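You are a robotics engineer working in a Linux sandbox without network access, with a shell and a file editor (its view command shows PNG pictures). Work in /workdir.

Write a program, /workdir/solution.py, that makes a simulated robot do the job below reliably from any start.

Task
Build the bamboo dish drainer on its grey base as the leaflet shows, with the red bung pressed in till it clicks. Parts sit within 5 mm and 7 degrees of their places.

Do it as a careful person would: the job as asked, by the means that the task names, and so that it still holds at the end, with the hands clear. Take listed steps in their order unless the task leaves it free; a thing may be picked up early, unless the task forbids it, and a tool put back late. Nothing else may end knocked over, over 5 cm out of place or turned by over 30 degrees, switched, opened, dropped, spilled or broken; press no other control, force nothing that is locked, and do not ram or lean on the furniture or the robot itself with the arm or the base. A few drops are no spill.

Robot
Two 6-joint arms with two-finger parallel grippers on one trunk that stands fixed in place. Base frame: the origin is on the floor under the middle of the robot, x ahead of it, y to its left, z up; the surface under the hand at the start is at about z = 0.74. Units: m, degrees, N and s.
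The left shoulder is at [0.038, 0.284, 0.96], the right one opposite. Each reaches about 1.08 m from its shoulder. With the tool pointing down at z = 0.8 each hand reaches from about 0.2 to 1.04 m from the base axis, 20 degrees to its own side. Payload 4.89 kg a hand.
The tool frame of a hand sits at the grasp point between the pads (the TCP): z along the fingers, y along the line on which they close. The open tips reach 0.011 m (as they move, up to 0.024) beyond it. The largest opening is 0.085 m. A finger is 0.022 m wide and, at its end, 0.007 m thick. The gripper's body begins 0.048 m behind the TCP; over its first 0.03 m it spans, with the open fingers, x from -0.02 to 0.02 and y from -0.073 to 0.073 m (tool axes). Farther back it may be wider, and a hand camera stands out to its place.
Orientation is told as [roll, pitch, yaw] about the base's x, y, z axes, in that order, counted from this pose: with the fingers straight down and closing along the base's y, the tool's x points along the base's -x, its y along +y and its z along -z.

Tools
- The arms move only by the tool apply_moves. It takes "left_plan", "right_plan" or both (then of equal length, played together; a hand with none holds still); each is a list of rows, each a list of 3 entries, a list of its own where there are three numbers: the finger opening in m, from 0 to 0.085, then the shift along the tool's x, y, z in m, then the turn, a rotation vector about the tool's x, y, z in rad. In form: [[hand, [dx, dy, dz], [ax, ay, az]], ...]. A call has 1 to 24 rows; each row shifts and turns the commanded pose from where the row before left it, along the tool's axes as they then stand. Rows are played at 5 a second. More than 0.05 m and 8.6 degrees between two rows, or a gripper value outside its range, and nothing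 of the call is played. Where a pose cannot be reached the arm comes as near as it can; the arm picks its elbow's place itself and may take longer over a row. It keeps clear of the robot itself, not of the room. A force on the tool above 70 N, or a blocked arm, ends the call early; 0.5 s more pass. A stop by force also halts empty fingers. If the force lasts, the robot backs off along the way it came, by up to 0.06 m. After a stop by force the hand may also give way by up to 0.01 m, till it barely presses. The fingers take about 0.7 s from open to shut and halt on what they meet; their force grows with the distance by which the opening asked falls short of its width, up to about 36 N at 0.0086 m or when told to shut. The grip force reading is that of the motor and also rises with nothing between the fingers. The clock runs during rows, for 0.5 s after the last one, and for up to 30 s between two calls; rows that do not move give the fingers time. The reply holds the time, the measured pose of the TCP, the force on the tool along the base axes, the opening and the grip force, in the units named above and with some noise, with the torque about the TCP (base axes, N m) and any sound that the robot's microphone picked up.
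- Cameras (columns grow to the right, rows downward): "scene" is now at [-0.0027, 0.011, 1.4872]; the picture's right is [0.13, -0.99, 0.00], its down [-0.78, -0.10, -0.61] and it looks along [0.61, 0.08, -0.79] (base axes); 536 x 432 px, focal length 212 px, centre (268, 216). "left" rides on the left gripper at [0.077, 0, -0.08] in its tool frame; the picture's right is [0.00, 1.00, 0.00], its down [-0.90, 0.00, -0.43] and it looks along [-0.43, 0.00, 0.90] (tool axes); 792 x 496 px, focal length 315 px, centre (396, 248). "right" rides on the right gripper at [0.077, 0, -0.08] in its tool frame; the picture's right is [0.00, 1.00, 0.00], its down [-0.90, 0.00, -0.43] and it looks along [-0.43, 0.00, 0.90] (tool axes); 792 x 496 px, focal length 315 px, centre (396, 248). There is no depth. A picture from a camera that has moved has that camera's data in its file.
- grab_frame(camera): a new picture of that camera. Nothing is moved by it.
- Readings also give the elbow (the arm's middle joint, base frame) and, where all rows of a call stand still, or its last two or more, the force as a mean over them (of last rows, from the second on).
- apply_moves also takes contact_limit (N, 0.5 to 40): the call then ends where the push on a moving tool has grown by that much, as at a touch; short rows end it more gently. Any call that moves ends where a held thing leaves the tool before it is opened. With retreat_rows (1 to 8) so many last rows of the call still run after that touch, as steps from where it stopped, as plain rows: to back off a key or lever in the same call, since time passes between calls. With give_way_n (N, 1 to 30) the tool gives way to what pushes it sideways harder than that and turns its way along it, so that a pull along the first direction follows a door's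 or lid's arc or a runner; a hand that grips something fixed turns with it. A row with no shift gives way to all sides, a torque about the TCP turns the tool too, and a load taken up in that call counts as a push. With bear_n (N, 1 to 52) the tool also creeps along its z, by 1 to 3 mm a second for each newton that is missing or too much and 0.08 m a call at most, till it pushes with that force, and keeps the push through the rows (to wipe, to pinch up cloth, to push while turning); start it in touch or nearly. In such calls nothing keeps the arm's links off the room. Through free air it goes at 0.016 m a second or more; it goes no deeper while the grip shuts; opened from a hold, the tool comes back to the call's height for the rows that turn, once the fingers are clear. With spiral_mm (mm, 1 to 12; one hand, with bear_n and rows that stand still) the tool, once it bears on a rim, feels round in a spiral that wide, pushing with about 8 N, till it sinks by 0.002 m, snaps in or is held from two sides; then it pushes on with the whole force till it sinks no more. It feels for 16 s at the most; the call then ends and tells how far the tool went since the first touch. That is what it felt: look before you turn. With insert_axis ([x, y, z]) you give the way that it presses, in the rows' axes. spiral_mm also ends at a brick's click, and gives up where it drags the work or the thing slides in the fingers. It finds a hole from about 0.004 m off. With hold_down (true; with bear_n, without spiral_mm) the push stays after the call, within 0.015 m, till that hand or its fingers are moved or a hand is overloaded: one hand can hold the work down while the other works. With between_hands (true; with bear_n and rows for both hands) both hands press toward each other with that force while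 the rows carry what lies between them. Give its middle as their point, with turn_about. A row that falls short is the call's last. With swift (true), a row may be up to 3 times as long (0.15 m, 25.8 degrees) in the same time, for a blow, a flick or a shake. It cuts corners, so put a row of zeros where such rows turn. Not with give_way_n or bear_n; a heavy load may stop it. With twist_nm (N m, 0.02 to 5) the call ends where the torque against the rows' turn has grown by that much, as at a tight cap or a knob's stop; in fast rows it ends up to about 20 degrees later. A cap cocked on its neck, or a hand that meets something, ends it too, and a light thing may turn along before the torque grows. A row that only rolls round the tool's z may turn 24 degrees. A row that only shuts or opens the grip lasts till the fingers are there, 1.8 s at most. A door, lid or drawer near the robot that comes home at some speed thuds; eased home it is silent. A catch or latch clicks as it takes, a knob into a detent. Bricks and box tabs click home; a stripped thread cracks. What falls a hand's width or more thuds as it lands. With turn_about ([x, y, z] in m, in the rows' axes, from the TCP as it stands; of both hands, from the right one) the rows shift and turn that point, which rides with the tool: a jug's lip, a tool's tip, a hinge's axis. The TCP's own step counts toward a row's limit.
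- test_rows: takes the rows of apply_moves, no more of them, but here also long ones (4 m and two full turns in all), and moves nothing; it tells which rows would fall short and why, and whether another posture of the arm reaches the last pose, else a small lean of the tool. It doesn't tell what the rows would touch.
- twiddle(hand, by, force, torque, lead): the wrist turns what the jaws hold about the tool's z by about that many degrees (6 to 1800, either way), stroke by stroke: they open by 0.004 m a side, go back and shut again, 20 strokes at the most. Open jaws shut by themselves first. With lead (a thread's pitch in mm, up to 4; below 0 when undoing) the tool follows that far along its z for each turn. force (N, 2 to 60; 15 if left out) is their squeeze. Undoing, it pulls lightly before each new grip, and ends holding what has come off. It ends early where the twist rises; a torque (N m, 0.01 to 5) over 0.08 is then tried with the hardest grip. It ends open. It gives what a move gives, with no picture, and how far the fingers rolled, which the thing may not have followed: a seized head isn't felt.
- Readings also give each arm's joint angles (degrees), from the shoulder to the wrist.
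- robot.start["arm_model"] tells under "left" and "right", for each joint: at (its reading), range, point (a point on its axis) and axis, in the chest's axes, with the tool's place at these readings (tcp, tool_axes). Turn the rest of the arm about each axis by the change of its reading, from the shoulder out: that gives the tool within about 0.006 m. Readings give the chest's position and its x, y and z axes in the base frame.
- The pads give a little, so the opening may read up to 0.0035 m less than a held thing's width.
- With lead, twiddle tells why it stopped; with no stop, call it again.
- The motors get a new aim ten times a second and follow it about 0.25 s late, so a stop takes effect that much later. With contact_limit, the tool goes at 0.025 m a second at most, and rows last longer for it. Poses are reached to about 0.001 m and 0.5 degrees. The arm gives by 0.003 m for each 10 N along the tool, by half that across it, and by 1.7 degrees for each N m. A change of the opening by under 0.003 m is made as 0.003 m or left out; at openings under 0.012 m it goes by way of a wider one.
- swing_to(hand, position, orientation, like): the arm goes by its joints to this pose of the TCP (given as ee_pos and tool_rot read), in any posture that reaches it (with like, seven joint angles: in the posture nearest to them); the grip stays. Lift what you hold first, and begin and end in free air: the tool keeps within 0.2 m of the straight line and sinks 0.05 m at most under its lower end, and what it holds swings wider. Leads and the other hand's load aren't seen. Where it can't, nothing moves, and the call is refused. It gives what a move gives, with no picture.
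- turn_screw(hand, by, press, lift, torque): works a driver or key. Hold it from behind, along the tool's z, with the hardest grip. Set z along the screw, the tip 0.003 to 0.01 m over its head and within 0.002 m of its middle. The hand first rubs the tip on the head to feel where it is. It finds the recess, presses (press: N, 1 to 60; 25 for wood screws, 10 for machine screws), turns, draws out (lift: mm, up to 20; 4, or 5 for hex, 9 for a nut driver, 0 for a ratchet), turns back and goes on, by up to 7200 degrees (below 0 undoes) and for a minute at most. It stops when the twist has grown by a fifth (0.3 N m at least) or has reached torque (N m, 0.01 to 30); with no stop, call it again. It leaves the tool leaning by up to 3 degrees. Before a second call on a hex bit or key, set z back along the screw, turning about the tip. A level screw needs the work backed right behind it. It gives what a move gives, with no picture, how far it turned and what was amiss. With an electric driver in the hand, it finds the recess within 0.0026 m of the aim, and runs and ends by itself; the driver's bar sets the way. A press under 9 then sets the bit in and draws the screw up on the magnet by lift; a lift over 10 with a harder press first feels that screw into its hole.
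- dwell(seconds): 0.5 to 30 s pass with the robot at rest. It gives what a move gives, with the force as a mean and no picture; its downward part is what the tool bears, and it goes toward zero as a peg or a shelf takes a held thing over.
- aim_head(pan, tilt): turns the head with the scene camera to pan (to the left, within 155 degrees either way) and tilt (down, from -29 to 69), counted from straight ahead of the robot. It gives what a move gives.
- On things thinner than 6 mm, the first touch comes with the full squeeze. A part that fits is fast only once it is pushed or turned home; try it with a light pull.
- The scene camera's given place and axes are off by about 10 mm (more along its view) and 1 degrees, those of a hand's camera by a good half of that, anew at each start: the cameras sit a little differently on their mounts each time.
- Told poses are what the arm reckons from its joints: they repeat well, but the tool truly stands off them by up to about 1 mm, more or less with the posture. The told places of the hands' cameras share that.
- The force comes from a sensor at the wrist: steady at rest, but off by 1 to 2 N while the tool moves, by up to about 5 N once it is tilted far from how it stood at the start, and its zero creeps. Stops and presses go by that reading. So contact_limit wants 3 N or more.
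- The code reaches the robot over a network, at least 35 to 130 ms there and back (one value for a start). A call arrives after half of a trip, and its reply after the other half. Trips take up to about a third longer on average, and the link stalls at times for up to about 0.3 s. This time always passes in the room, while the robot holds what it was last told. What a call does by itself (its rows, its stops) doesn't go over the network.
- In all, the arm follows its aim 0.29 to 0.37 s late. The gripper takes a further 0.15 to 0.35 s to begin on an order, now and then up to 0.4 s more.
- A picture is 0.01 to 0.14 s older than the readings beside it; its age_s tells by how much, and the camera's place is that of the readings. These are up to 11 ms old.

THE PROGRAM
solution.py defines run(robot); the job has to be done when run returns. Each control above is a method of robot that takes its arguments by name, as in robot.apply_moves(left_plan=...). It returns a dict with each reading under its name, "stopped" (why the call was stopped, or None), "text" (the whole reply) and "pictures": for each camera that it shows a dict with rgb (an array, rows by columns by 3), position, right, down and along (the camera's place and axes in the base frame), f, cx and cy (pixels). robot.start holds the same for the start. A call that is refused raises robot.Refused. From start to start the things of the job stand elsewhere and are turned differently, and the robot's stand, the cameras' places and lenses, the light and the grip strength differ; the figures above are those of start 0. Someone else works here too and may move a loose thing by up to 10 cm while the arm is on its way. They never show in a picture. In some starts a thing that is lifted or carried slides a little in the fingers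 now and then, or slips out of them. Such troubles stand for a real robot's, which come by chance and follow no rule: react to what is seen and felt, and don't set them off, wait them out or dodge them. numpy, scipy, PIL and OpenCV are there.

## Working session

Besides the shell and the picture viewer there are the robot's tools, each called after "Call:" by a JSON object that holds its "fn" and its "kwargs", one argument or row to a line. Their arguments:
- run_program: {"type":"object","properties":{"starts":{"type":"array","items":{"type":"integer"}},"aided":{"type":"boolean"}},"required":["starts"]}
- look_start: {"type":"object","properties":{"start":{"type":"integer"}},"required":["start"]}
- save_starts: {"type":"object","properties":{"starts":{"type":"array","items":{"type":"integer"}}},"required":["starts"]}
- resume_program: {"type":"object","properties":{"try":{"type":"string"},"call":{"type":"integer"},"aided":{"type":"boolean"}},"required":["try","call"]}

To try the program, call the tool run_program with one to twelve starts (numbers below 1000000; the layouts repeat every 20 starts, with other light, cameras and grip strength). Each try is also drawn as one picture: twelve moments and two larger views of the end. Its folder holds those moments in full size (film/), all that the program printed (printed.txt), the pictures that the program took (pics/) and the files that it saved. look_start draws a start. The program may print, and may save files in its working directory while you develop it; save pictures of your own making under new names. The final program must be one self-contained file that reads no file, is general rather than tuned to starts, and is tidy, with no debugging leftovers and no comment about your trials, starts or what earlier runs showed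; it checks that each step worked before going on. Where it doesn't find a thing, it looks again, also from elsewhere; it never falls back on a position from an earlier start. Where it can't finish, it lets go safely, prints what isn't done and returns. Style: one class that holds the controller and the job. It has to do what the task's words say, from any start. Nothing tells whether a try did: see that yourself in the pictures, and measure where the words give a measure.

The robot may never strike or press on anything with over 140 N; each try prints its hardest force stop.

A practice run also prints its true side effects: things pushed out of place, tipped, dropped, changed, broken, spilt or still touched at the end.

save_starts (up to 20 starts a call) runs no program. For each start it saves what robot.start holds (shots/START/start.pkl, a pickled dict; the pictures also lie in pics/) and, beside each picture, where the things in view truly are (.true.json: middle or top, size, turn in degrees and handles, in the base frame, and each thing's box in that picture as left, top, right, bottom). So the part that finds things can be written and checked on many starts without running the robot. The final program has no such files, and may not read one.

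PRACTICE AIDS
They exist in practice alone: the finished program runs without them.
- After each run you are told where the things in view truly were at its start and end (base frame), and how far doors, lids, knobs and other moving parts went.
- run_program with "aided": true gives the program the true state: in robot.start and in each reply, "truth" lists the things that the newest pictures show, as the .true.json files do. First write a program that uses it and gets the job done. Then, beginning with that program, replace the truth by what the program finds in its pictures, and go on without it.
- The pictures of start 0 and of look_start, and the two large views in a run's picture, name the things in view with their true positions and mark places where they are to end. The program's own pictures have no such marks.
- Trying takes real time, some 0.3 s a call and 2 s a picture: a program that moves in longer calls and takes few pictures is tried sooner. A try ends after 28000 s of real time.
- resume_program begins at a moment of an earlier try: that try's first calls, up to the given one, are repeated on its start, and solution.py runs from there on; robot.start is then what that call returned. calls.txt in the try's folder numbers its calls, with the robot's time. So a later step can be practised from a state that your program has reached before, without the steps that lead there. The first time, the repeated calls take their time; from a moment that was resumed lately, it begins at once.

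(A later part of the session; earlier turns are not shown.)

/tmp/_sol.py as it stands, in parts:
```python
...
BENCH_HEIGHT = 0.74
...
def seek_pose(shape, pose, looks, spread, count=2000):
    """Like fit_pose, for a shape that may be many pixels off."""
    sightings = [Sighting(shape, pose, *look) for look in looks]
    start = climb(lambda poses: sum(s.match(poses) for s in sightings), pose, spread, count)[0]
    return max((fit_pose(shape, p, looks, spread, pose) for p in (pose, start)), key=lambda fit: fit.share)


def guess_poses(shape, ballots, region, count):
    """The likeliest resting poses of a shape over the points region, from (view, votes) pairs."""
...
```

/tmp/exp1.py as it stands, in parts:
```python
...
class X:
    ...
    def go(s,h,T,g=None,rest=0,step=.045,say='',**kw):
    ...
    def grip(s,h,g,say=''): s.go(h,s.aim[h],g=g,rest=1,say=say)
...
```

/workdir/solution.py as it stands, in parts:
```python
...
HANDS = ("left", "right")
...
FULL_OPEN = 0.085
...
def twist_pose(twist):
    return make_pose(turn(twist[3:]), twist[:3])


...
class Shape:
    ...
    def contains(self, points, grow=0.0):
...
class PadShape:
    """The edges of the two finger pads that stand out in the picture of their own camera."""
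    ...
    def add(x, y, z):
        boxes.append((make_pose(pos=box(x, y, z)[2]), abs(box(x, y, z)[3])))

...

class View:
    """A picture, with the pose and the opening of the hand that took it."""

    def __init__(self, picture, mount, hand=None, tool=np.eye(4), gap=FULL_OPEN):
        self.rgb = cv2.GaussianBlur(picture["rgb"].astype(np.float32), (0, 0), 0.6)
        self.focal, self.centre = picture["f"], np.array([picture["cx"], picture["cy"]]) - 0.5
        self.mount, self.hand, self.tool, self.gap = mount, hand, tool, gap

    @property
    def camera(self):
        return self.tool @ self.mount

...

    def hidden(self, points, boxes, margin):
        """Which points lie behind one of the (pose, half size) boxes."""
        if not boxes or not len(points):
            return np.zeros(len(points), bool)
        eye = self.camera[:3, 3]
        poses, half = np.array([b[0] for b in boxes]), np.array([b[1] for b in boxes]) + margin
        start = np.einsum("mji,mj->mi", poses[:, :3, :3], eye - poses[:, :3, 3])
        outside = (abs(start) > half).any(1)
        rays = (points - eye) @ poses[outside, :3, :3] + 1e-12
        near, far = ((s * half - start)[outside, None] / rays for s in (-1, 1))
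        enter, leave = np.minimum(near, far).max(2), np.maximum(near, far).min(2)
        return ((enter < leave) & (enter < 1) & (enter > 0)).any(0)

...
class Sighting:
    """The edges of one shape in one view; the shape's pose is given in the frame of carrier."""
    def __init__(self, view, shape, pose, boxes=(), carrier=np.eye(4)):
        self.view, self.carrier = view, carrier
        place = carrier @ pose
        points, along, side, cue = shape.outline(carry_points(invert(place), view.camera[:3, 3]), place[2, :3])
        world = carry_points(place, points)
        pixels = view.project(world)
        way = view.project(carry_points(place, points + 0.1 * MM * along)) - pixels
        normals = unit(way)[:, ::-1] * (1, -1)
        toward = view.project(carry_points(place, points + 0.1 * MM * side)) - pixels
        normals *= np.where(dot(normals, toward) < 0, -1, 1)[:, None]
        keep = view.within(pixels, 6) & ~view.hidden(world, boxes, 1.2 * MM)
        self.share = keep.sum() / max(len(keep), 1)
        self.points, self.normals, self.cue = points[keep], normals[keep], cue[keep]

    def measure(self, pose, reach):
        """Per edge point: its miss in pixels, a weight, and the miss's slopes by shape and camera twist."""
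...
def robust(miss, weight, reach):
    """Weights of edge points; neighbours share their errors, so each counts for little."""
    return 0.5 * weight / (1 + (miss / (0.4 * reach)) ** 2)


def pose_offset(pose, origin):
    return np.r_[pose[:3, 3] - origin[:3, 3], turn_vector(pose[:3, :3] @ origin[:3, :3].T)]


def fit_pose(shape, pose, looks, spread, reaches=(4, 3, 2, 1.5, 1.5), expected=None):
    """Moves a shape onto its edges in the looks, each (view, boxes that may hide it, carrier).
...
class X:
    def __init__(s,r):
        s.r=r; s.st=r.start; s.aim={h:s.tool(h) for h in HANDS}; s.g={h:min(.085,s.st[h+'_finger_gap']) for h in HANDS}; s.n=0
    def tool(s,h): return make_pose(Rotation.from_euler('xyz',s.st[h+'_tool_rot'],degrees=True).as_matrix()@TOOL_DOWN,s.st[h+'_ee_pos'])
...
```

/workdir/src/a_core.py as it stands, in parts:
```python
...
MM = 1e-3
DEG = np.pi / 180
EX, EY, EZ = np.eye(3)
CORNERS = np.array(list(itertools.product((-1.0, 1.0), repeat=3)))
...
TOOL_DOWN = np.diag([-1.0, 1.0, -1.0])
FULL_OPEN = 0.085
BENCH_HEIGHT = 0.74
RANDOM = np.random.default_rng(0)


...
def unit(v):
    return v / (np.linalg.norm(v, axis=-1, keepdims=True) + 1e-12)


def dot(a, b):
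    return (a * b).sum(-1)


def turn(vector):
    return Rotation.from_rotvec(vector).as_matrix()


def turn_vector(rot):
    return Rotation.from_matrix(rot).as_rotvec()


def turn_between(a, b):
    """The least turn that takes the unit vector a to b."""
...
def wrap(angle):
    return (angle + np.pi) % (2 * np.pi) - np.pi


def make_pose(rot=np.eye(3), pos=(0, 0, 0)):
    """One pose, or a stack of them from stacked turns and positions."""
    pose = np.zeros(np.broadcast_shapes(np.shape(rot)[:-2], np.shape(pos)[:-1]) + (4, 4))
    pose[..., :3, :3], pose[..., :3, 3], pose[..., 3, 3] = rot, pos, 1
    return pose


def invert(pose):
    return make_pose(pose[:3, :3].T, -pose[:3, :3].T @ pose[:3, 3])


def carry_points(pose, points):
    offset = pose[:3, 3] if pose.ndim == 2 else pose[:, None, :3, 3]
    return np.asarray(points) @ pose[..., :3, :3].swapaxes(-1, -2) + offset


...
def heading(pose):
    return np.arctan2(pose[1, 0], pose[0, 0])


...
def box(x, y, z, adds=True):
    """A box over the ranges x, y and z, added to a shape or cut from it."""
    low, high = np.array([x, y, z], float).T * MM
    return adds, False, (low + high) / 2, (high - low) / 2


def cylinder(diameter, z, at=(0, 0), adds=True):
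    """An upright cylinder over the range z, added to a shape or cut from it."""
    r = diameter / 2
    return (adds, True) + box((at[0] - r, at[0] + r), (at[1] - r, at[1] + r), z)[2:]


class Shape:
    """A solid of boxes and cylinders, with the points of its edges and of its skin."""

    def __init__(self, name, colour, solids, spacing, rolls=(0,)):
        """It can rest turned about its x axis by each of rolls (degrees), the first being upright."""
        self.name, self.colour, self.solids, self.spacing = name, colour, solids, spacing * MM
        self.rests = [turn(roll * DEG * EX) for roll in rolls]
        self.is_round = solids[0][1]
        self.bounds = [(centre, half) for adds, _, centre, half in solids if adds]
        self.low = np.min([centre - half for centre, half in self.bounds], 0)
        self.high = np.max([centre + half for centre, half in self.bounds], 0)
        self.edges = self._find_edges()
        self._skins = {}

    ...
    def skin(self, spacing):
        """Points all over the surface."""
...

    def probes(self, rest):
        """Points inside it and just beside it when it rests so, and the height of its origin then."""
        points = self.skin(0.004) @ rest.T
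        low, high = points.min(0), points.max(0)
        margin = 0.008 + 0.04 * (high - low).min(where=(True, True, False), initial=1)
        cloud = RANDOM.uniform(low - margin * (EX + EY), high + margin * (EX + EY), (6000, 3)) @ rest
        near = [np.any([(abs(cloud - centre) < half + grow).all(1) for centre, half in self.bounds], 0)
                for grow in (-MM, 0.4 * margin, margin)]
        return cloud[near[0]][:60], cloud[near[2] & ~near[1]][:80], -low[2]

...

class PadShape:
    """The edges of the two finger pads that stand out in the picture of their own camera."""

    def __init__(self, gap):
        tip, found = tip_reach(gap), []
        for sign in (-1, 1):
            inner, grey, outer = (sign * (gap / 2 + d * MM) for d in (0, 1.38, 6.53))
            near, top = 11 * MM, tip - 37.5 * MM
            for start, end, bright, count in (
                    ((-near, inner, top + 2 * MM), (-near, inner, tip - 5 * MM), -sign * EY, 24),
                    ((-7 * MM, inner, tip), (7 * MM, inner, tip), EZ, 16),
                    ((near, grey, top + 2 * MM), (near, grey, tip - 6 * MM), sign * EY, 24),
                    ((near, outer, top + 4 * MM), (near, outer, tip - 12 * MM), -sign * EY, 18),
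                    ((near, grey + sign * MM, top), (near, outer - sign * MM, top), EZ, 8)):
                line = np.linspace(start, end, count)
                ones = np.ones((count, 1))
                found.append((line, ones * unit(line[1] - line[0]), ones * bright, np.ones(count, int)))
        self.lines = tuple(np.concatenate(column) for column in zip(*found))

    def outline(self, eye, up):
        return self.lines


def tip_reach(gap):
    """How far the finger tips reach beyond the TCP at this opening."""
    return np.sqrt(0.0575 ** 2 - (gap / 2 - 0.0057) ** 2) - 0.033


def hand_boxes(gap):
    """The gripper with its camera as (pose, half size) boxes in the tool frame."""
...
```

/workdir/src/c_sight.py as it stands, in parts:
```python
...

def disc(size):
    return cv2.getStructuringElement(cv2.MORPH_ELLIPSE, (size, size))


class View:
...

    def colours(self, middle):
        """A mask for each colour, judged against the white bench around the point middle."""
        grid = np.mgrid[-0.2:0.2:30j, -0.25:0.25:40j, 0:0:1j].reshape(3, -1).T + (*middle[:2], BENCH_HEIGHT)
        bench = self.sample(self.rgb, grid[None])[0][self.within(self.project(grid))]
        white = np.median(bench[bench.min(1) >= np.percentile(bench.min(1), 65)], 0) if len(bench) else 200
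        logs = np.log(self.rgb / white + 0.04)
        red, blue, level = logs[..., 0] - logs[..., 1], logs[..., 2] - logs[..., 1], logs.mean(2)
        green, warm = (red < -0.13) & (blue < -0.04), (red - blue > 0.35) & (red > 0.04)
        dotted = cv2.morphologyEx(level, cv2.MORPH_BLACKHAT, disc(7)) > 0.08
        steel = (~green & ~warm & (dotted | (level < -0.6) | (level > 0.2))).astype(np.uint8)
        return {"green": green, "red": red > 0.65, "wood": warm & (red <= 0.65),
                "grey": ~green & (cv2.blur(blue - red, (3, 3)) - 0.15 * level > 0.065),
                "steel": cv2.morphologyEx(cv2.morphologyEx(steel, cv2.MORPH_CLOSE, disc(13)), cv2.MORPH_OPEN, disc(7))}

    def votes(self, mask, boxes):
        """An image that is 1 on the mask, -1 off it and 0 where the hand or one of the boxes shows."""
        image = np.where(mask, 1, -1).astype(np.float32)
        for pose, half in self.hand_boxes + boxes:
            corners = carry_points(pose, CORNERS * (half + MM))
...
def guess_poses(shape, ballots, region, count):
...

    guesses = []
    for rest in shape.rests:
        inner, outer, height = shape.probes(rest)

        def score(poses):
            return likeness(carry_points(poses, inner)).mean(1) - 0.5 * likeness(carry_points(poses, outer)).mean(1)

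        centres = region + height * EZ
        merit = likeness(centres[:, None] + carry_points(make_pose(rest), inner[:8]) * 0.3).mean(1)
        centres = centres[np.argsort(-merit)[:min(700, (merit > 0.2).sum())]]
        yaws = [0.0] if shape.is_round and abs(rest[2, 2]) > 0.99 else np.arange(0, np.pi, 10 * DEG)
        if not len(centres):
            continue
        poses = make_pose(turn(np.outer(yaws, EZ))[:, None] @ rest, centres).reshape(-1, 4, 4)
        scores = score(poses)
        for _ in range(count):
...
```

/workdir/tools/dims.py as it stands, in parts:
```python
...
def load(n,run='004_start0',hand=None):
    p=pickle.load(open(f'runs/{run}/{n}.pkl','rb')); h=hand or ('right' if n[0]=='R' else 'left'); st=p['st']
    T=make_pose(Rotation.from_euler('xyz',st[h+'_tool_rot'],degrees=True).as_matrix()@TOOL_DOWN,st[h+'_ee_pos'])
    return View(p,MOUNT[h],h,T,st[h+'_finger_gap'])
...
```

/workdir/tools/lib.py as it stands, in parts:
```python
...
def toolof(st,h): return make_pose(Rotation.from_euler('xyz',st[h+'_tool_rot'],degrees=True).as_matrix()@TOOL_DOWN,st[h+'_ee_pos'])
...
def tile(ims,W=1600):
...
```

View /workdir/v/a.png

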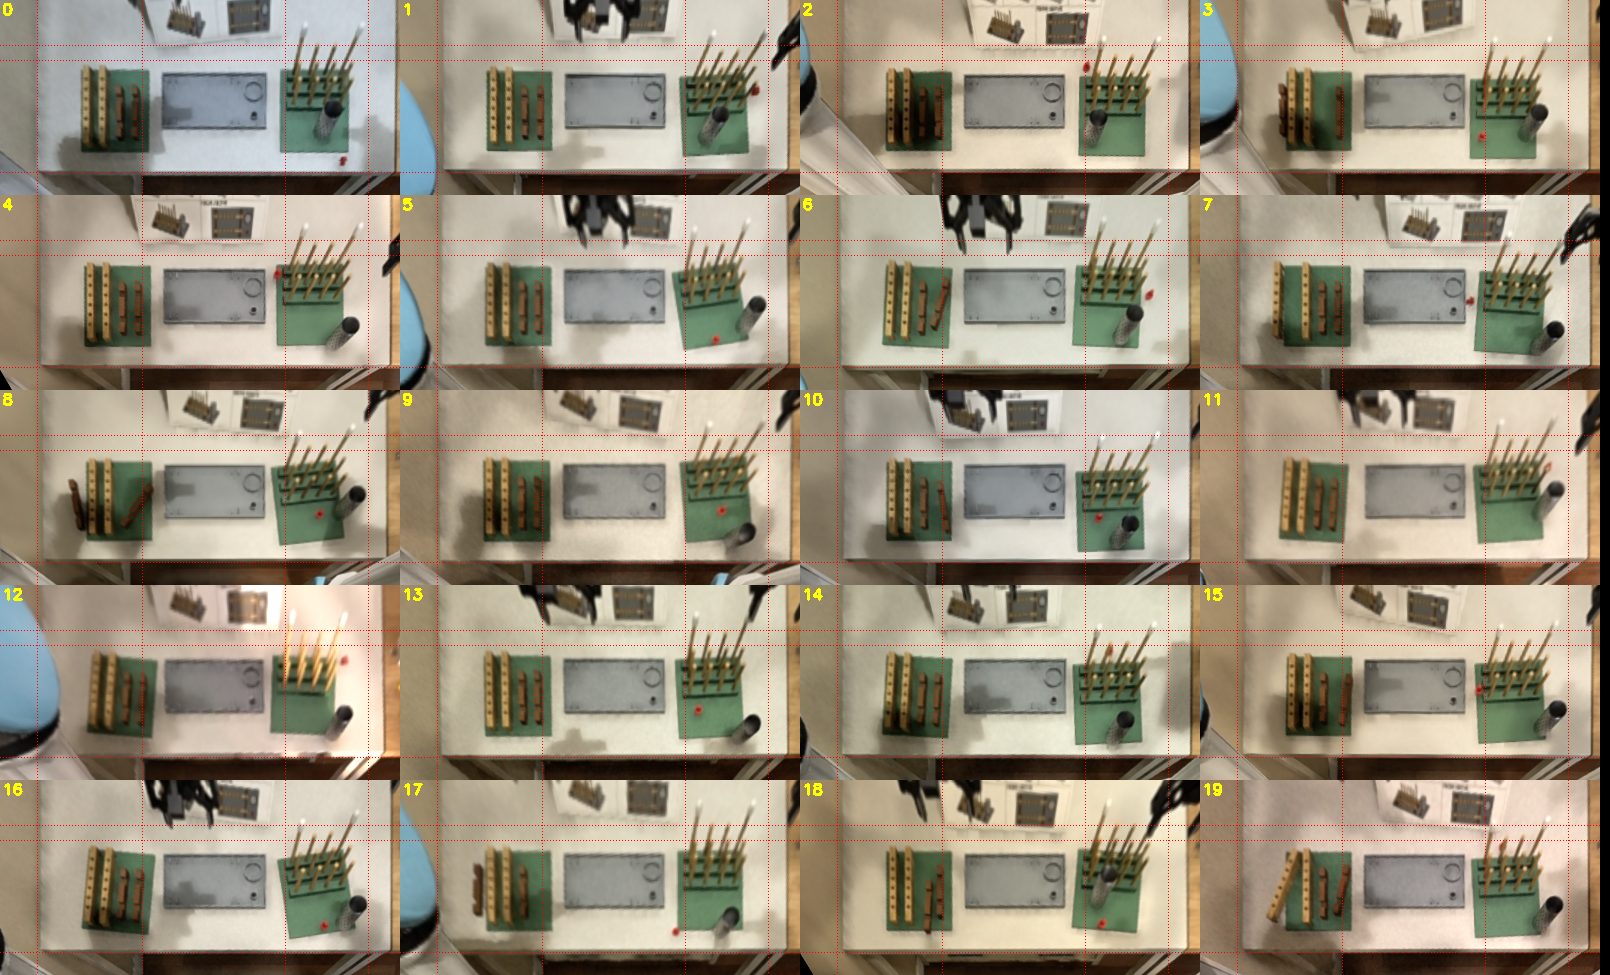

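```bash
cd /workdir; python3 - <<'E'
import pickle
for i in range(0,20,3):
    s=pickle.load(open(f'shots/{i}/start.pkl','rb')); print(s['chest position'],s['arm_model']['left']['point'][0],s['left_ee_pos'],s['left_tool_rot'],s['right_ee_pos'],s['right_tool_rot'],s['head pan, tilt'],s['pictures']['left']['f'],s['pictures']['right']['f'])
E
python3 - <<'E'
s=open('/workdir/src/a_core.py').read()
# the pads and the hand move to their own section
i=s.index('class PadShape:'); hand=s[i:]; s=s[:i].rstrip()+'\n'
s=s.replace('''    def __init__(self, name, colour, solids, spacing, rolls=(0,)):
        """It can rest turned about its x axis by each of rolls (degrees), the first being upright."""
        self.name, self.colour, self.solids, self.spacing = name, colour, solids, spacing * MM
        self.rests = [turn(roll * DEG * EX) for roll in rolls]
        self.is_round = solids[0][1]
''','''    def __init__(self, name, colour, solids, spacing, rolls=(0,), holds=()):
        """It can rest turned about its x axis by each of rolls (degrees), the first being upright.

        Each of holds is a roll that faces the hand, the point to grip, the width there and a cost.
        """
        self.name, self.colour, self.solids, self.spacing, self.holds = name, colour, solids, spacing * MM, holds
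        self.rests = [turn(roll * DEG * EX) for roll in rolls]
        self.is_round = solids[0][1]
        self.twins = make_pose(turn(np.outer(np.arange(0, 360, 15 if self.is_round else 180) * DEG, EZ)))
        if len(solids) == 1 and self.is_round:
            self.twins = np.vstack([self.twins, self.twins @ make_pose(turn(np.pi * EX))])
''')
s=s.replace('''    def probes(self, rest):''','''    def boxes(self, pose):
        return [(pose @ make_pose(pos=centre), half) for centre, half in self.bounds]

    def probes(self, rest):''')
open('/workdir/src/a_core.py','w').write(s)
open('/workdir/src/bb_hand.py','w').write('\n\n# ---------------------------------------------------------------- hands and arms\n\n'+hand.rstrip()+'\n')
E
cat >> src/bb_hand.py <<'E'


class Hull:
    """Boxes in the tool frame, for telling how much room there is around them."""

    def __init__(self, boxes):
        self.poses, self.halves = np.array([b[0] for b in boxes]), np.array([b[1] for b in boxes])
        self.corners = np.vstack([carry_points(pose, CORNERS * half) for pose, half in boxes])
        self.low, self.high = self.corners.min(0) - AMPLE_ROOM, self.corners.max(0) + AMPLE_ROOM

    def room(self, tool, points):
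        local = carry_points(invert(tool), points)
        local = local[((local > self.low) & (local < self.high)).all(1)]
        beyond = abs((local - self.poses[:, None, :3, 3]) @ self.poses[:, :3, :3]) - self.halves[:, None]
        return np.sqrt(np.square(np.maximum(beyond, 0)).sum(2).min(initial=AMPLE_ROOM ** 2))


@functools.lru_cache(maxsize=None)
def hand_hull(gap):
    return Hull(hand_boxes(gap))


def arm_posture(hand, tools):
    """For tool poses: the arm's span, bearing and wrist roll, whether it is possible, and balls that cover it."""
    side = 1 if hand == "left" else -1
    shoulder = np.array([0.06, 0.42 * side, 0.96])
    x, z = tools[..., :3, 0], tools[..., :3, 2]
    wrist = tools[..., :3, 3] - 0.2422 * z
    dx, dy, _ = np.moveaxis(wrist - shoulder, -1, 0)
    bearing = np.arctan2(dy, dx) + side * np.arcsin(np.minimum(0.134 / np.hypot(dx, dy), 1))
    across = np.stack([-np.sin(bearing), np.cos(bearing), 0 * bearing], -1)
    outward = unit(np.cross(z, across))
    bend = wrist - 0.1 * outward
    hinge = bend + 0.127 * side * across
    span = np.linalg.norm(hinge - shoulder, axis=-1)
    roll = np.arctan2(dot(np.cross(outward, x), z), -dot(outward, x))
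    fold = np.arccos(np.clip((span ** 2 + 0.392 ** 2 - 0.425 ** 2) / (2 * 0.392 * span), -1, 1))[..., None]
    back = unit(shoulder - hinge)
    forearm = np.cos(fold) * back + np.sin(fold) * np.cross(across, back)
    balls = np.stack([wrist, bend, hinge, hinge + 0.08 * forearm, hinge + 0.16 * forearm], -2)
    possible = (span > 0.2) & (span < 0.805) & (abs(roll) < 168 * DEG) & (abs(dot(z, across)) < 0.93)
    return SimpleNamespace(span=span, bearing=bearing, roll=roll, possible=possible, balls=balls)


def sweep(hand, start, end):
    """Poses from start to end that lean and roll evenly, the way round that the wrist can go."""
    leans, yaws = [], []
    for tool in (start, end):
        lean = turn_between(-EZ, tool[:3, 2])
        posture = arm_posture(hand, tool)
        near = posture.bearing + posture.roll
        leans.append(turn_vector(lean))
        yaws.append(near + wrap(heading(lean.T @ tool[:3, :3] @ TOOL_DOWN) - near))
    way = end[:3, 3] - start[:3, 3]
    count = max(np.linalg.norm(way) / 0.04, (np.linalg.norm(leans[1] - leans[0]) + abs(yaws[1] - yaws[0])) / 0.13)
    shares = np.linspace(0, 1, int(count) + 2)[:, None]
    rots = turn(leans[0] + shares * (leans[1] - leans[0])) @ turn((yaws[0] + shares * (yaws[1] - yaws[0])) * EZ)
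    return make_pose(rots @ TOOL_DOWN, start[:3, 3] + shares * way)


def way_out(tool):
    """The most upward direction in which the fingers slide along what is between them."""
    return unit(EZ - tool[:3, 1] * tool[2, 1])


@functools.lru_cache(maxsize=None)
def grips(shape):
    """The ways to grip a shape: the tool's pose in its frame, the width, and how awkward it is."""
    pad_spots = ((0, 11, 0), (0, 6, 0.7), (0, 3.5, 2), (5, 6, 1), (-5, 6, 1), (7.6, 3.4, 2.5), (-7.6, 3.4, 2.5))
    pitches = range(-165, 181, 15) if shape.is_round else (0, -20, 20, -35, 35)
    found = []
    for (roll, point, width, cost), pitch, (aside, bite, poor) in itertools.product(shape.holds, pitches, pad_spots):
        rot = turn(roll * DEG * EX) @ TOOL_DOWN @ turn(pitch * DEG * EY)
        pos = np.multiply(point, MM) + rot @ (aside * MM, 0, bite * MM - tip_reach(width * MM))
        found.append(SimpleNamespace(tool=make_pose(rot, pos), width=width * MM,
                                     cost=cost + poor + min(max(pitch, 0) / 15, 2)))
    return found


def grip_fits(shape, grip):
    """Whether only the pads touch the shape."""
    return hand_hull(round(grip.width + 0.002, 4)).room(grip.tool, shape.skin(0.002)) > 0.6 * MM
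E
python3 - <<'E'
s=open('/workdir/src/a_core.py').read()
s=s.replace("BENCH_HEIGHT = 0.74\n","BENCH_HEIGHT = 0.74\nAMPLE_ROOM = 0.02\n")
open('/workdir/src/a_core.py','w').write(s)
s=open('/workdir/src/c_sight.py').read()
s=s.replace('''        return {"green": green, "red": red > 0.65, "wood": warm & (red <= 0.65),
                "grey": ~green & (cv2.blur(blue - red, (3, 3)) - 0.15 * level > 0.065),
                "steel": cv2.morphologyEx(cv2.morphologyEx(steel, cv2.MORPH_CLOSE, disc(13)), cv2.MORPH_OPEN, disc(7))}

    def votes(self, mask, boxes):
        """An image that is 1 on the mask, -1 off it and 0 where the hand or one of the boxes shows."""
        image = np.where(mask, 1, -1).astype(np.float32)
''','''        steel = cv2.morphologyEx(cv2.morphologyEx(steel, cv2.MORPH_CLOSE, disc(13)), cv2.MORPH_OPEN, disc(7))
        grey = ~green & (cv2.blur(blue - red, (3, 3)) - 0.15 * level > 0.065)
        return {"green": 2.0 * green + warm - 1, "grey": 2.0 * grey + (warm & ~grey) - 1, "steel": 2.0 * steel - 1,
                "red": 2.0 * (red > 0.65) - 1, "wood": 2.0 * (warm & (red <= 0.65)) - 1}

    def masked(self, votes, boxes):
        """The votes with none where the hand or one of the boxes shows."""
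        image = votes.astype(np.float32)
''').replace('''"""A mask for each colour, judged against the white bench around the point middle."""''','''"""For each colour an image of votes from -1 to 1, judged against the white bench around middle."""''')
open('/workdir/src/c_sight.py','w').write(s)
E
cat > src/b_things.py <<'E'


# ---------------------------------------------------------------- the things on the bench

FOOT_YS, RAIL_XS, RAIL_Y = (140, -70), (42, -42), 35
HOLES = (80, 48, 16, -16, -48, -80)
RING, SOCKET = (29.8, -130.7), (-49.9, -132.8)


def bar_holds(width, height, offsets):
    """Grips just under each long face of a bar, at these distances from its middle."""
    faces = ((0, (0, height / 2 - 4), width), (180, (0, 4 - height / 2), width),
             (90, (4 - width / 2, 0), height), (-90, (width / 2 - 4, 0), height))
    return [(roll, (x, *point), across, abs(x) / 25) for roll, point, across in faces for x in offsets]


TRAY = Shape("base", "grey", [
    box((-90.5, 90.5), (-174, 174), (0, 15.5)), box((-85, 85), (-170, 170), (6, 15.5), False),
    *(box(sorted((s * 59.2, s * 76.7)), sorted((y + t * 10, y + t * 13.2)), (6, 14))
      for y in FOOT_YS for s in (-1, 1) for t in (-1, 1)),
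    cylinder(63.6, (6, 15.4), RING), cylinder(57.6, (6, 15.4), RING, False),
    cylinder(25.4, (6, 14.5), SOCKET), cylinder(18.5, (6, 14.5), SOCKET, False)], 2.5)
MAT = Shape("mat", "green", [box((-140, 140), (-115, 115), (0, 7.5))], 4)
RACK = Shape("rack", "green", [
    box((-138, 138), (-115, 115), (0, 7.5)),
    *(box((x - 13, x + 13), (-95, 95), (7.5, 24)) for x in (10, 58, 106))], 4)
BUNG = Shape("bung", "red", [
    cylinder(17.4, (-8, 0)), cylinder(25, (0, 3)), cylinder(13.8, (3, 17))], 1.2,
    (0, 65, 112, 180), [(0, (0, 0, 10.5), 13.8, 0), (0, (0, 0, 1.5), 25, 1)])
FOOT = Shape("foot", "wood", [
    box((-83.7, 83.7), (-8.9, 8.9), (-12, 12)),
    *(box((x - 10.5, x + 10.5), (-8.9, 8.9), (2, 12), False) for x in RAIL_XS)], 2,
    (0, 90, 180), bar_holds(18, 24, (0, -18, 18)))
RAIL = Shape("rail", "wood", [
    box((-124.6, 124.6), (-10, 10), (-13, 13)),
    *(box((y - RAIL_Y - 9.5, y - RAIL_Y + 9.5), (-10, 10), (-13, -4), False) for y in FOOT_YS),
    *(cylinder(12.8, (-3, 13), (x, 0), False) for x in HOLES)], 2,
    (0, 90, 180), bar_holds(20, 26, (0, -32, 32, -64, 64)))
PEG = Shape("peg", "wood", [cylinder(11.9, (-49.8, 49.8))], 1.5,
            (0, 90), [(0, (0, 0, 38), 12, 0), (0, (0, 0, 22), 12, 1), (0, (0, 0, 0), 12, 2)])
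POST = Shape("post", "wood", [cylinder(11.9, (-74.5, 50.5)), cylinder(17, (50.5, 74.5))], 1.5,
             (0, 89), [(0, (0, 0, 63), 17, 0), (0, (0, 0, 28), 12, 1), (0, (0, 0, -10), 12, 2)])
CUP = Shape("cup", "steel", [
    cylinder(55.5, (-47.5, 47.5)), cylinder(53.5, (-45.5, 47.5), adds=False)], 2.5,
    (0, 90, 180), [(0, (0, 0, 36), 55.5, 0), (0, (0, 0, 10), 55.5, 1), (0, (0, 0, -36), 55.5, 2)])
STOCK = {TRAY: 1, RACK: 1, MAT: 1, RAIL: 2, FOOT: 2, POST: 2, PEG: 10, CUP: 1, BUNG: 1}
FLAT = (TRAY, RACK, MAT)


def make_place(name, shape, pos, depth, yaw=0):
    """Where a part belongs in the tray's frame, and how deep it sinks in there."""
    return SimpleNamespace(name=name, shape=shape, depth=depth * MM,
                           pose=make_pose(turn(yaw * DEG * EZ), np.multiply(pos, MM)))


SIDES = tuple(zip(("far", "near"), RAIL_XS))
PLACES = [
    make_place("bung", BUNG, (*SOCKET, 14.5), 8),
    *(make_place(f"foot {k + 1}", FOOT, (0, y, 18), 9.5) for k, y in enumerate(FOOT_YS)),
    *(make_place(f"{side} rail", RAIL, (x, RAIL_Y, 23), 20, 90) for side, x in SIDES),
    *(make_place(f"{side} peg {k + 1}", PEG, (x, RAIL_Y + y, 69.8), 16)
      for side, x in SIDES for k, y in enumerate(HOLES[:-1])),
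    *(make_place(f"{side} post", POST, (x, RAIL_Y + HOLES[-1], 94.5), 16) for side, x in SIDES),
    make_place("cup", CUP, (*RING, 53.5), 9.5)]

# The work keeps to this stretch of the bench (tray's frame); the leaflet, a wall and other things stand around it.
AREA_X, AREA_Y = (-0.24, 0.17), (-0.62, 0.62)
FENCE = np.vstack([
    [(AREA_X[1] + 0.3 * z, y, z) for y in np.arange(-0.32, 0.3, 0.01) for z in np.arange(0, 0.29, 0.01)],
    [(x, y, z) for x in np.arange(-0.2, 0.4, 0.015) for y, top in zip(AREA_Y, (0.3, 0.6))
     for z in np.arange(0, top, 0.015)]])
E
cat > /tmp/t3.py <<'E'
exec(open('tools/lib.py').read())
for f in sorted(glob.glob('runs/004_start0/[LR]*.pkl'))[::3]:
    st=pickle.load(open(f,'rb'))['st']; h='left' if '/L' in f else 'right'
    p=arm_posture(h,toolof(st,h)); j=st[h+'_joint angles']
    el=p.balls[2]+(p.balls[3]-p.balls[2])/.08*.392
    print(h,j,round(p.bearing/DEG,1),round(p.roll/DEG,1),round(p.span,3),(el-st[h+'_elbow'])*1000)
E
python3 /tmp/t3.py
```

```text
[-0.0002, -0.0001, 0.9602] [0.06, 0.42, 0.0] [0.6125, 0.1942, 1.0201] [-0.1, 0.1, 0.0] [0.5618, -0.3561, 1.04] [0.0, 0.0, 0.1] [7.5, 52.3] 315.4 315.4
[0.0, 0.0002, 0.96] [0.06, 0.42, 0.0] [0.6577, 0.1552, 1.0027] [0.0, 0.0, 0.1] [0.5478, -0.3847, 1.056] [-0.1, -0.1, 0.1] [3.9, 49.0] 315.4 315.4
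[0.0, -0.0001, 0.96] [0.06, 0.42, 0.0] [0.5569, 0.0672, 1.0471] [0.1, 0.0, 0.0] [0.6081, -0.4991, 1.0265] [0.0, 0.0, 0.0] [0.0, 39.1] 315.4 315.4
[0.0002, -0.0001, 0.9599] [0.06, 0.42, 0.0] [0.5542, 0.079, 1.0251] [0.0, 0.0, 0.0] [0.4881, -0.4118, 1.0056] [0.0, 0.0, 0.0] [-5.7, 53.5] 315.4 315.4
[0.0, 0.0001, 0.9599] [0.06, 0.42, 0.0] [0.6539, 0.1557, 1.0438] [0.0, 0.0, 0.0] [0.6455, -0.4191, 1.0405] [0.0, 0.0, 0.0] [6.2, 49.2] 315.4 315.4
[0.0002, -0.0001, 0.9599] [0.06, 0.42, 0.0] [0.6041, 0.1116, 1.0665] [0.0, 0.1, 0.1] [0.5607, -0.4174, 0.9782] [0.1, 0.1, 0.1] [-0.2, 50.7] 315.4 315.4
[0.0, -0.0, 0.96] [0.06, 0.42, 0.0] [0.5498, 0.107, 1.0772] [-0.1, 0.1, 0.0] [0.5906, -0.3892, 1.0145] [0.0, -0.1, -0.1] [-7.1, 37.0] 315.4 315.4Traceback (most recent call last):
  File "/tmp/t3.py", line 4, in <module>
    p=arm_posture(h,toolof(st,h)); j=st[h+'_joint angles']
      ^^^^^^^^^^^
NameError: name 'arm_posture' is not defined
```

```bash
cd /workdir; mv src/c_sight.py src/d_sight.py; mv src/bb_hand.py src/c_hand.py; python3 /tmp/t3.py
```

```text
left [18.9, 19.0, 0.0, 94.5, 127.8, 94.8, 18.4] -18.9 18.4 0.555 [ 0.63  3.31 -0.39]
left [7.2, 22.2, 0.0, 107.9, 130.1, 90.1, -82.9] -7.2 -82.9 0.482 [-0.16  2.95  0.58]
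left [-10.5, 15.7, 0.0, 117.2, 133.2, 90.0, 79.8] 10.5 79.8 0.427 [-0.19  2.91  0.14]
left [-16.0, 15.7, 0.0, 117.2, 133.0, 89.8, -106.1] 16.0 -106.2 0.427 [-1.24  2.94 -0.07]
left [7.7, 20.6, 0.0, 88.4, 117.7, 84.5, -31.8] -7.7 -31.8 0.586 [-0.21  3.35 -0.38]
left [15.0, 31.2, 0.0, 72.5, 104.4, 80.0, 95.3] -15.0 95.3 0.659 [ 0.73  3.19 -0.58]
left [14.9, 38.3, 0.0, 66.2, 80.6, 83.3, 13.6] -14.9 13.6 0.685 [ 0.69  2.92 -0.46]
left [9.8, 14.7, 0.0, 109.9, 104.8, 87.0, 9.3] -9.8 9.3 0.47 [0.6  2.96 0.05]
left [9.6, 14.5, 0.0, 110.1, 104.9, 86.7, 8.9] -9.6 8.9 0.469 [0.71 3.13 0.4 ]
right [10.2, 21.7, 0.0, 89.4, 111.1, 89.9, 100.5] 10.2 -100.5 0.581 [ 0.64 -3.53  0.09]
right [-1.7, 2.4, 0.0, 117.8, 120.2, 90.4, -91.7] -1.7 91.8 0.423 [-0.35 -2.38 -0.42]
right [-4.9, 7.3, 0.0, 133.9, 131.2, 90.9, -5.0] -4.9 4.9 0.321 [ 0.07 -2.21 -0.43]
right [32.6, 38.8, 0.0, 60.7, 99.6, 89.8, 32.7] 32.6 -32.8 0.705 [ 1.2  -2.58  0.36]
right [43.8, 52.4, 0.0, 45.4, 97.4, 117.9, 47.3] 43.8 -47.3 0.754 [ 2.56 -2.35  0.38]
right [28.4, 27.5, 0.0, 91.7, 101.6, 80.7, 27.0] 28.4 -26.9 0.57 [ 1.09 -3.05 -0.32]
right [28.4, 27.6, 0.0, 91.8, 101.7, 80.7, 27.0] 28.4 -26.9 0.569 [ 1.23 -2.96 -0.13]
```

```bash
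cd /workdir; python3 - <<'E'
s=open('/workdir/src/d_sight.py').read()
i=s.index('    def hidden(self'); j=s.index('    def colours(self')
s=s[:i]+s[j:]
s=s.replace('''class View:''','''def hidden(eye, points, boxes, margin=1.2 * MM):
    """Which points lie behind one of the (pose, half size) boxes."""
    if not boxes or not len(points):
        return np.zeros(len(points), bool)
    poses, half = np.array([b[0] for b in boxes]), np.array([b[1] for b in boxes]) + margin
    start = np.einsum("mji,mj->mi", poses[:, :3, :3], eye - poses[:, :3, 3])
    outside = (abs(start) > half).any(1)
    rays = (points - eye) @ poses[outside, :3, :3] + 1e-12
    near, far = ((s * half - start)[outside, None] / rays for s in (-1, 1))
    enter, leave = np.minimum(near, far).max(2), np.maximum(near, far).min(2)
    return ((enter < leave) & (enter < 1) & (enter > 0)).any(0)


class View:''')
s=s.replace("~view.hidden(world, boxes, 1.2 * MM)","~hidden(view.camera[:3, 3], world, boxes)")
s=s.replace('''def disc(size):''','''def camera_pose(picture):
    axes = np.transpose([picture[key] for key in ("right", "down", "along")])
    return make_pose(Rotation.from_matrix(axes).as_matrix(), picture["position"])


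def disc(size):''')
s=s.replace("region + height * EZ","region + height * EZ")
s+='''

def calibrate(views, tray):
    """Tunes the views' camera mounts in place, on the finger pads and the tray; returns the tray's pose."""
    mounts = {view.hand: view.mount for view in views}
    columns = {hand: slice(6 + 6 * k, 12 + 6 * k) for k, hand in enumerate(mounts)}
    spread = np.r_[0.02, 0.02, 0.003, 0.001, 0.001, 0.1, np.tile([0.005] * 3 + [0.01] * 3, len(mounts))]
    moved = np.zeros(len(spread))
    for reach in (6, 5, 4, 3, 2, 1.5, 1.5, 1.2):
        normal, pull = np.diag(spread ** -2), -moved * spread ** -2
        for view in views:
            for shape, pose, look in ((TRAY, tray, (view, view.hand_boxes)),
                                      (PadShape(view.gap), np.eye(4), (view, (), view.tool))):
                miss, weight, by_shape, by_camera = Sighting(shape, pose, *look).measure(pose, reach)
                slopes = np.zeros((len(miss), len(spread)))
                slopes[:, :6], slopes[:, columns[view.hand]] = by_shape * (shape is TRAY), by_camera
                weighted = slopes.T * robust(miss, weight, reach)
                normal, pull = normal + weighted @ slopes, pull + weighted @ miss
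        step = np.linalg.solve(normal, pull)
        moved, tray = moved + step, tray @ twist_pose(step[:6])
        for hand, mount in mounts.items():
            mount[:] = mount @ twist_pose(step[columns[hand]])
    return tray
'''
open('/workdir/src/d_sight.py','w').write(s)
E
cat > src/e_job.py <<'E'


# ---------------------------------------------------------------- the job

PARKED = {"left": (0.36, 0.33, 1.10), "right": (0.36, -0.40, 1.10)}
SETTLED = np.array([1.5 * MM, 1.5 * MM, 0.4 * MM, 0.3 * DEG, 0.3 * DEG, 1 * DEG])
NUDGED = np.array([5 * MM, 5 * MM, 1.5 * MM, 1 * DEG, 1 * DEG, 3 * DEG])
GRIPPED = np.array([1 * MM, 0.3 * MM, 1 * MM, 0.3 * DEG, 1 * DEG, 0.3 * DEG])
SLID = np.array([4 * MM, 0.3 * MM, 7 * MM, 0.3 * DEG, 5 * DEG, 0.3 * DEG])
MARGINS = (7 * MM, 4 * MM, 2.5 * MM)


class Mishap(Exception):
    """A step did not work; the text tells what was noticed."""


class Thing:
    def __init__(self, shape, pose):
        self.shape, self.pose = shape, pose

    @property
    def centre(self):
        return self.pose[:3, 3]

    def points(self, spacing=0.005):
        return carry_points(self.pose, self.shape.skin(spacing))


class DrainerBuilder:
    """Moves one hand at a time, and keeps track of where everything on the bench is."""

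    def __init__(self, robot):
        self.robot, self.readings = robot, robot.start
        self.aims = {hand: self.tool(hand) for hand in HANDS}
        self.openings = dict.fromkeys(HANDS, FULL_OPEN)
        self.mounts = {hand: invert(self.tool(hand)) @ camera_pose(robot.start["pictures"][hand]) for hand in HANDS}
        self.hand, self.parked = "left", set()
        self.tray, self.things, self.held = None, [], None
        self.leads, self.clicked = [], False

    # ------------------------------------------------------------ moving

    def tool(self, hand=None):
        """The measured pose of a hand."""
        hand = hand or self.hand
        rot = Rotation.from_euler("xyz", self.readings[hand + "_tool_rot"], degrees=True).as_matrix()
        return make_pose(rot @ TOOL_DOWN, self.readings[hand + "_ee_pos"])

    @property
    def aim(self):
        return self.aims[self.hand]

    @property
    def gap(self):
        return self.readings[self.hand + "_finger_gap"]

    def move(self, poses, rest=0, step=0.045, **options):
        """Takes the tool through the poses in straight lines; returns why it stopped, if it did."""
        path = [self.aim]
        for pose in poses:
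            start, offset = path[-1], pose_offset(pose, path[-1])
            count = int(max(np.linalg.norm(offset[:3]) / step, np.linalg.norm(offset[3:]) / 0.14)) + 1
            path += [make_pose(turn(offset[3:] * share) @ start[:3, :3], start[:3, 3] + offset[:3] * share)
                     for share in np.arange(1, count + 1) / count]
        path += [path[-1]] * rest
        steps = [invert(before) @ after for before, after in zip(path, path[1:])]
        rows = [[float(self.openings[self.hand]), s[:3, 3].tolist(), turn_vector(s[:3, :3]).tolist()] for s in steps]
        self.parked.discard(self.hand)
        for first in range(0, len(rows), 24):
            self.readings = self.robot.apply_moves(**{self.hand + "_plan": rows[first:first + 24]}, **options)
            if self.readings["stopped"]:
                break
        stopped = self.readings["stopped"]
        self.aims[self.hand] = self.tool() if stopped or "bear_n" in options else path[-1]
        if self.held and self.gap < self.held.grip.width - 0.005:
            name, self.held = self.held.shape.name, None
            self.leads.append(self.tool()[:3, 3])
            raise Mishap(f"the {name} has left the fingers")
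        return stopped

    def glide(self, poses, **options):
        """A move that nothing should stop."""
        stopped = self.move(poses, **options)
        if stopped:
            self.leads.append(self.tool()[:3, 3])
            raise Mishap(stopped)

    def set_opening(self, opening):
        self.openings[self.hand] = min(opening, FULL_OPEN)
        self.move([], rest=1)

    def obstacles(self, but=None):
        """Points on all that a hand must keep off."""
        points = np.vstack([carry_points(self.tray.pose, FENCE)] + [t.points() for t in self.things if t is not but])
        return points[points[:, 2] > self.tray.centre[2] + 2 * MM]

    def room(self, hand, tool, hull, points):
        """How far hand and forearm are from the points and the bench."""
        balls, bench = arm_posture(hand, tool).balls, self.tray.centre[2]
        high = points[points[:, 2] > balls[:, 2].min() - 0.08]
        to_arm = np.linalg.norm(high - balls[:, None], axis=2).min(initial=balls[:, 2].min() - bench) - 0.06
        return min(hull.room(tool, points), carry_points(tool, hull.corners)[:, 2].min() - bench, to_arm)

    def route(self, target):
        """The lowest way across from above the hand to above the target that leaves room, or the roomiest."""
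        boxes = hand_boxes(self.gap) + hand_boxes(max(self.openings[self.hand], self.gap))[:4]
        hull = Hull(boxes + (self.held.shape.boxes(self.held.pose) if self.held else []))
        points, across, best = self.obstacles(), sweep(self.hand, self.aim, target), (-1, None)
        for height in np.arange(across[:, 2, 3].min(), self.tray.centre[2] + 0.42, 0.015):
            across[:, 2, 3] = np.maximum(across[:, 2, 3], height)
            if (arm_posture(self.hand, across).span < 0.812).all():
                room = min(self.room(self.hand, tool, hull, points) for tool in across)
                if room > best[0] + MM:
                    best = room, across.copy()
                if room > 0.9 * AMPLE_ROOM:
                    break
        if best[0] < 2 * MM:
            raise Mishap("there is no free way for the hand")
        return best[1]

    def travel(self, target, descend=True):
        """Up, across and down to the target, ending at rest."""
        across = self.route(target)
        up = [across[0]] * 2 if across[0][2, 3] > self.aim[2, 3] + MM else []
        down = [across[-1], target] if descend and across[-1][2, 3] > target[2, 3] + MM else []
        self.glide([*up, *across[1:], *down], rest=2)

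    def park(self):
        if self.hand not in self.parked:
            self.travel(make_pose(TOOL_DOWN, PARKED[self.hand]))
            self.parked.add(self.hand)

    def use(self, hand):
        """Makes this the working hand, with the other one out of its way."""
        self.hand = HANDS[1 - HANDS.index(hand)]
        self.park()
        self.hand = hand

    def hands_for(self, point):
        """Both hands, the one on that side of the tray first."""
        return HANDS if point[1] > self.tray.centre[1] + 0.1 else HANDS[::-1]

    # ------------------------------------------------------------ looking

    def look(self):
        """A picture by the working hand, which is at rest in free air."""
        tool = self.tool()
        if (abs(pose_offset(tool, self.aim)) > (MM, MM, MM, 0.006, 0.006, 0.006)).any():
            self.aims[self.hand] = tool
        picture = self.robot.grab_frame(camera=self.hand)["pictures"][self.hand]
        return View(picture, self.mounts[self.hand], self.hand, tool, self.gap)

    def look_around(self, middle, distance, openings=(FULL_OPEN,) * 3):
        """Pictures of a point from up to three sides."""
        mount, points, views = self.mounts[self.hand], self.obstacles(), []
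        sight = mount[:3, :3] @ unit(np.array([0, -0.19, 1]))
        bearing = arm_posture(self.hand, make_pose(TOOL_DOWN, middle)).bearing
        for side, opening in zip((-1, 0, 1), openings):
            for swing, slant in ((70, 20), (55, 30), (40, 40)):
                rot = turn((bearing + side * swing * DEG) * EZ) @ TOOL_DOWN
                rot = rot @ turn((np.arctan2(-sight[0], sight[2]) - slant * DEG) * EY)
                tool = make_pose(rot, middle - rot @ (distance * sight + mount[:3, 3]))
                if (arm_posture(self.hand, tool).possible
                        and self.room(self.hand, tool, hand_hull(FULL_OPEN), points) > 0.9 * AMPLE_ROOM):
                    self.openings[self.hand] = opening
                    self.travel(tool)
                    views.append(self.look())
                    break
        return views

    def looks(self, views, but=None):
        """The views, each with the boxes that may hide a thing in it."""
        others = [b for t in self.things if t is not but for b in t.shape.boxes(t.pose)]
        return [(view, view.hand_boxes + others
                 + (self.held.shape.boxes(view.tool @ self.held.pose) if self.held else [])) for view in views]

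    def patch(self, middle, radius):
        """A grid of points around middle, on the bench or on what lies flat on it."""
        grid = np.mgrid[AREA_X[0]:AREA_X[1] + 0.03:0.005, AREA_Y[0]:AREA_Y[1]:0.005, 0:1].reshape(3, -1).T
        grid = carry_points(self.tray.pose, grid)
        grid = grid[np.linalg.norm((grid - middle)[:, :2], axis=1) < radius]
        for thing in self.things:
            if thing.shape in FLAT:
                grid[thing.shape.contains(carry_points(invert(thing.pose), grid + 3 * MM * EZ)), 2] += 7 * MM
        return grid

    def find_tray(self):
        """Finds the tray roughly with the head's camera, turning the head if need be."""
        region = np.mgrid[0.3:0.95:0.01, -0.4:0.5:0.01, 0:1].reshape(3, -1).T + BENCH_HEIGHT * EZ
        picture = self.robot.start["pictures"]["scene"]
        for pan in (0, 15, -15, None):
            view = View(picture, camera_pose(picture))
            guesses = guess_poses(TRAY, [(view, view.masked(view.colours((0.6, 0))["grey"], []))], region, 2)
            if guesses and guesses[0][1] > 0.8:
                pose = guesses[0][0]
                self.tray = Thing(TRAY, make_pose(turn(wrap(2 * heading(pose)) / 2 * EZ), (*pose[:2, 3], BENCH_HEIGHT)))
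                self.things.append(self.tray)
                return
            if pan is not None:
                self.readings = self.robot.aim_head(pan=pan, tilt=50)
                picture = self.robot.grab_frame(camera="scene")["pictures"]["scene"]
        raise Mishap("the base is nowhere to be seen")

    def calibrate_cameras(self):
        """Finds how each camera sits on its hand, and with that the tray's true place."""
        views = []
        for hand in HANDS[::-1]:
            self.use(hand)
            mount = self.mounts[hand]
            own = self.look_around(self.tray.centre, 0.29, (FULL_OPEN, 0.05, 0.025))
            pads = seek_pose(PadShape(own[0].gap), np.eye(4), [(own[0], (), own[0].tool)],
                             np.repeat([8 * MM, 0.3 * DEG], 3), 20000)
            mount[:] = invert(pads.pose) @ mount
            spread = np.array([0.012, 0.012, MM, 0.001, 0.001, 0.03])
            fits = [seek_pose(TRAY, self.tray.pose @ twin, self.looks(own[1:2], self.tray), spread, 6000)
                    for twin in TRAY.twins]
            self.tray.pose = calibrate(own, max(fits, key=lambda fit: fit.share).pose)
            views += own
        self.tray.pose = calibrate(views, self.tray.pose)
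        if min(fit_pose(TRAY, self.tray.pose, [look], SETTLED).share for look in self.looks(views, self.tray)) < 0.5:
            raise Mishap("the pictures of the base don't agree")

    def review(self, views, middle, radius):
        """Measures the things around middle anew, and forgets those that are no longer there."""
        for thing in list(self.things):
            if np.linalg.norm((thing.points() - middle)[:, :2], axis=1).min() > radius:
                continue
            if thing.shape.colour == "green" and len(views) < 2:
                continue
            looks = self.looks(views, thing)
            tilts = (1, 1, 1, 4, 4, 1) if thing.shape.is_round else 1
            fit = fit_pose(thing.shape, thing.pose, looks, SETTLED * tilts)
            if fit.count >= 30 and fit.share < 0.6:
                wider = seek_pose(thing.shape, thing.pose, looks, NUDGED * tilts)
                fit = wider if wider.share > fit.share + 0.15 else fit
            if fit.count >= 30 and fit.share >= 0.45:
                change = fit.pose @ invert(thing.pose)
                for rider in self.riders() if thing is self.tray else [thing]:
                    rider.pose = change @ rider.pose
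            elif fit.count >= 40 and thing is not self.tray:
                self.things.remove(thing)
                self.leads.append(thing.centre)

    def riders(self):
        """The tray and what is on it."""
        return [t for t in self.things if (abs(carry_points(invert(self.tray.pose), t.centre)) < TRAY.high)[:2].all()]

    def missing(self, shape):
        return STOCK[shape] - sum(thing.shape is shape for thing in self.things + [self.held] if thing)

    def survey(self, middle, distance=0.45):
        """Looks the bench over around middle, and adds what it finds there to the known things."""
        middle = np.r_[middle[:2], self.tray.centre[2]]
        self.use(self.hands_for(middle)[0])
        views = self.look_around(middle, distance)
        self.review(views, middle, 0.45 * distance)
        colours = [view.colours(middle) for view in views]
        for shape in STOCK:
            while views and self.missing(shape) and self.discover(shape, views, colours, middle, 0.65 * distance):
                pass

    def discover(self, shape, views, colours, middle, radius):
        """Adds the things of this shape that the views show and that aren't known yet; tells whether any."""
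        known = [b for t in self.things if t.shape not in FLAT for b in t.shape.boxes(t.pose)]
        ballots = [(view, view.masked(votes[shape.colour], known)) for view, votes in zip(views, colours)]
        wanted = self.missing(shape)
        looks, fits = self.looks(views), []
        for pose, score in guess_poses(shape, ballots, self.patch(middle, radius), wanted + 2):
            if score < 0.45:
                break
            spread = NUDGED * ((1, 1, 1, 4, 4, 1) if shape.is_round else 1)
            for half_turn in range(1 if shape.is_round and abs(pose[2, 2]) > 0.95 else 2):
                start = make_pose(turn(half_turn * np.pi * EZ) @ pose[:3, :3], pose[:3, 3])
                fits.append(seek_pose(shape, start, looks, spread, 1000))
        for fit in sorted(fits, key=lambda fit: -fit.share):
            thing = Thing(shape, fit.pose)
            if self.missing(shape) and fit.share > 0.55 and fit.count >= 30 and not self.overlaps(thing):
                self.things.append(thing)
        return self.missing(shape) < wanted

    def overlaps(self, thing):
        points = thing.points()
        return any(other.shape.contains(carry_points(invert(other.pose), points), 1.5 * MM).mean() > 0.25
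                   for other in self.things if (other.shape in FLAT) == (thing.shape in FLAT))

    def find_everything(self):
        """Surveys wherever something was amiss, and then the whole bench, till nothing is missing."""
        leads, self.leads = self.leads, []
        if leads:
            self.survey(np.mean(leads[-1:], 0), 0.36)
        for x, y in ((-0.04, 0.38), (-0.04, -0.37), (-0.03, 0), (0.04, -0.3), (-0.12, -0.45), (-0.1, 0.45)):
            if any(self.missing(shape) for shape in STOCK):
                self.survey(carry_points(self.tray.pose, (x, y, 0)))
        self.leads = []
E
cat > tools/z_dev.py <<'E'


# ---- development wrapper
import pickle, time, traceback
np.set_printoptions(precision=2, suppress=True, linewidth=200)
class Recorder:
    def __init__(s, r):
        s._r = r; s.start = r.start; s.Refused = r.Refused; s.f = open('log.pkl', 'wb'); s.n = 0; s.dump('start', {}, r.start)
    def dump(s, name, kw, rep):
        rep = dict(rep); rep['pictures'] = {k: dict(p, rgb=cv2.imencode('.png', np.asarray(p['rgb']))[1]) for k, p in rep.get('pictures', {}).items()}
        pickle.dump((name, kw, rep), s.f); s.f.flush()
    def __getattr__(s, name):
        def call(**kw):
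            rep = getattr(s._r, name)(**kw); s.n += 1; s.dump(name, kw, rep); return rep
        return call
def md(d): return np.r_[d[:3]*1000, d[3:]/DEG]
def show(job):
    for t in job.things: print('  ', t.shape.name, t.centre*1000, 'axis', t.pose[:3, 2], 'yaw %.1f' % (heading(t.pose)/DEG))
E
cat > tools/z_survey.py <<'E'
def run(robot):
    r = Recorder(robot); job = DrainerBuilder(r)
    try:
        job.find_tray(); job.calibrate_cameras(); print(job.tray.centre*1000, r.n)
        for y in (.38, -.37): job.survey(carry_points(job.tray.pose, (-.04, y, 0)))
        print({s.name: job.missing(s) for s in STOCK if job.missing(s)}, job.readings['time_s'])
    except Exception: traceback.print_exc()
E
cat > tools/mk.sh <<'E'
#!/bin/bash
cd /workdir; cat src/[a-y]_*.py "$@" > solution.py; python3 -c "import ast;ast.parse(open('solution.py').read())"; wc -l solution.py
E
chmod +x tools/mk.sh; tools/mk.sh tools/z_dev.py tools/z_survey.py
```

```text
1026 solution.py
```

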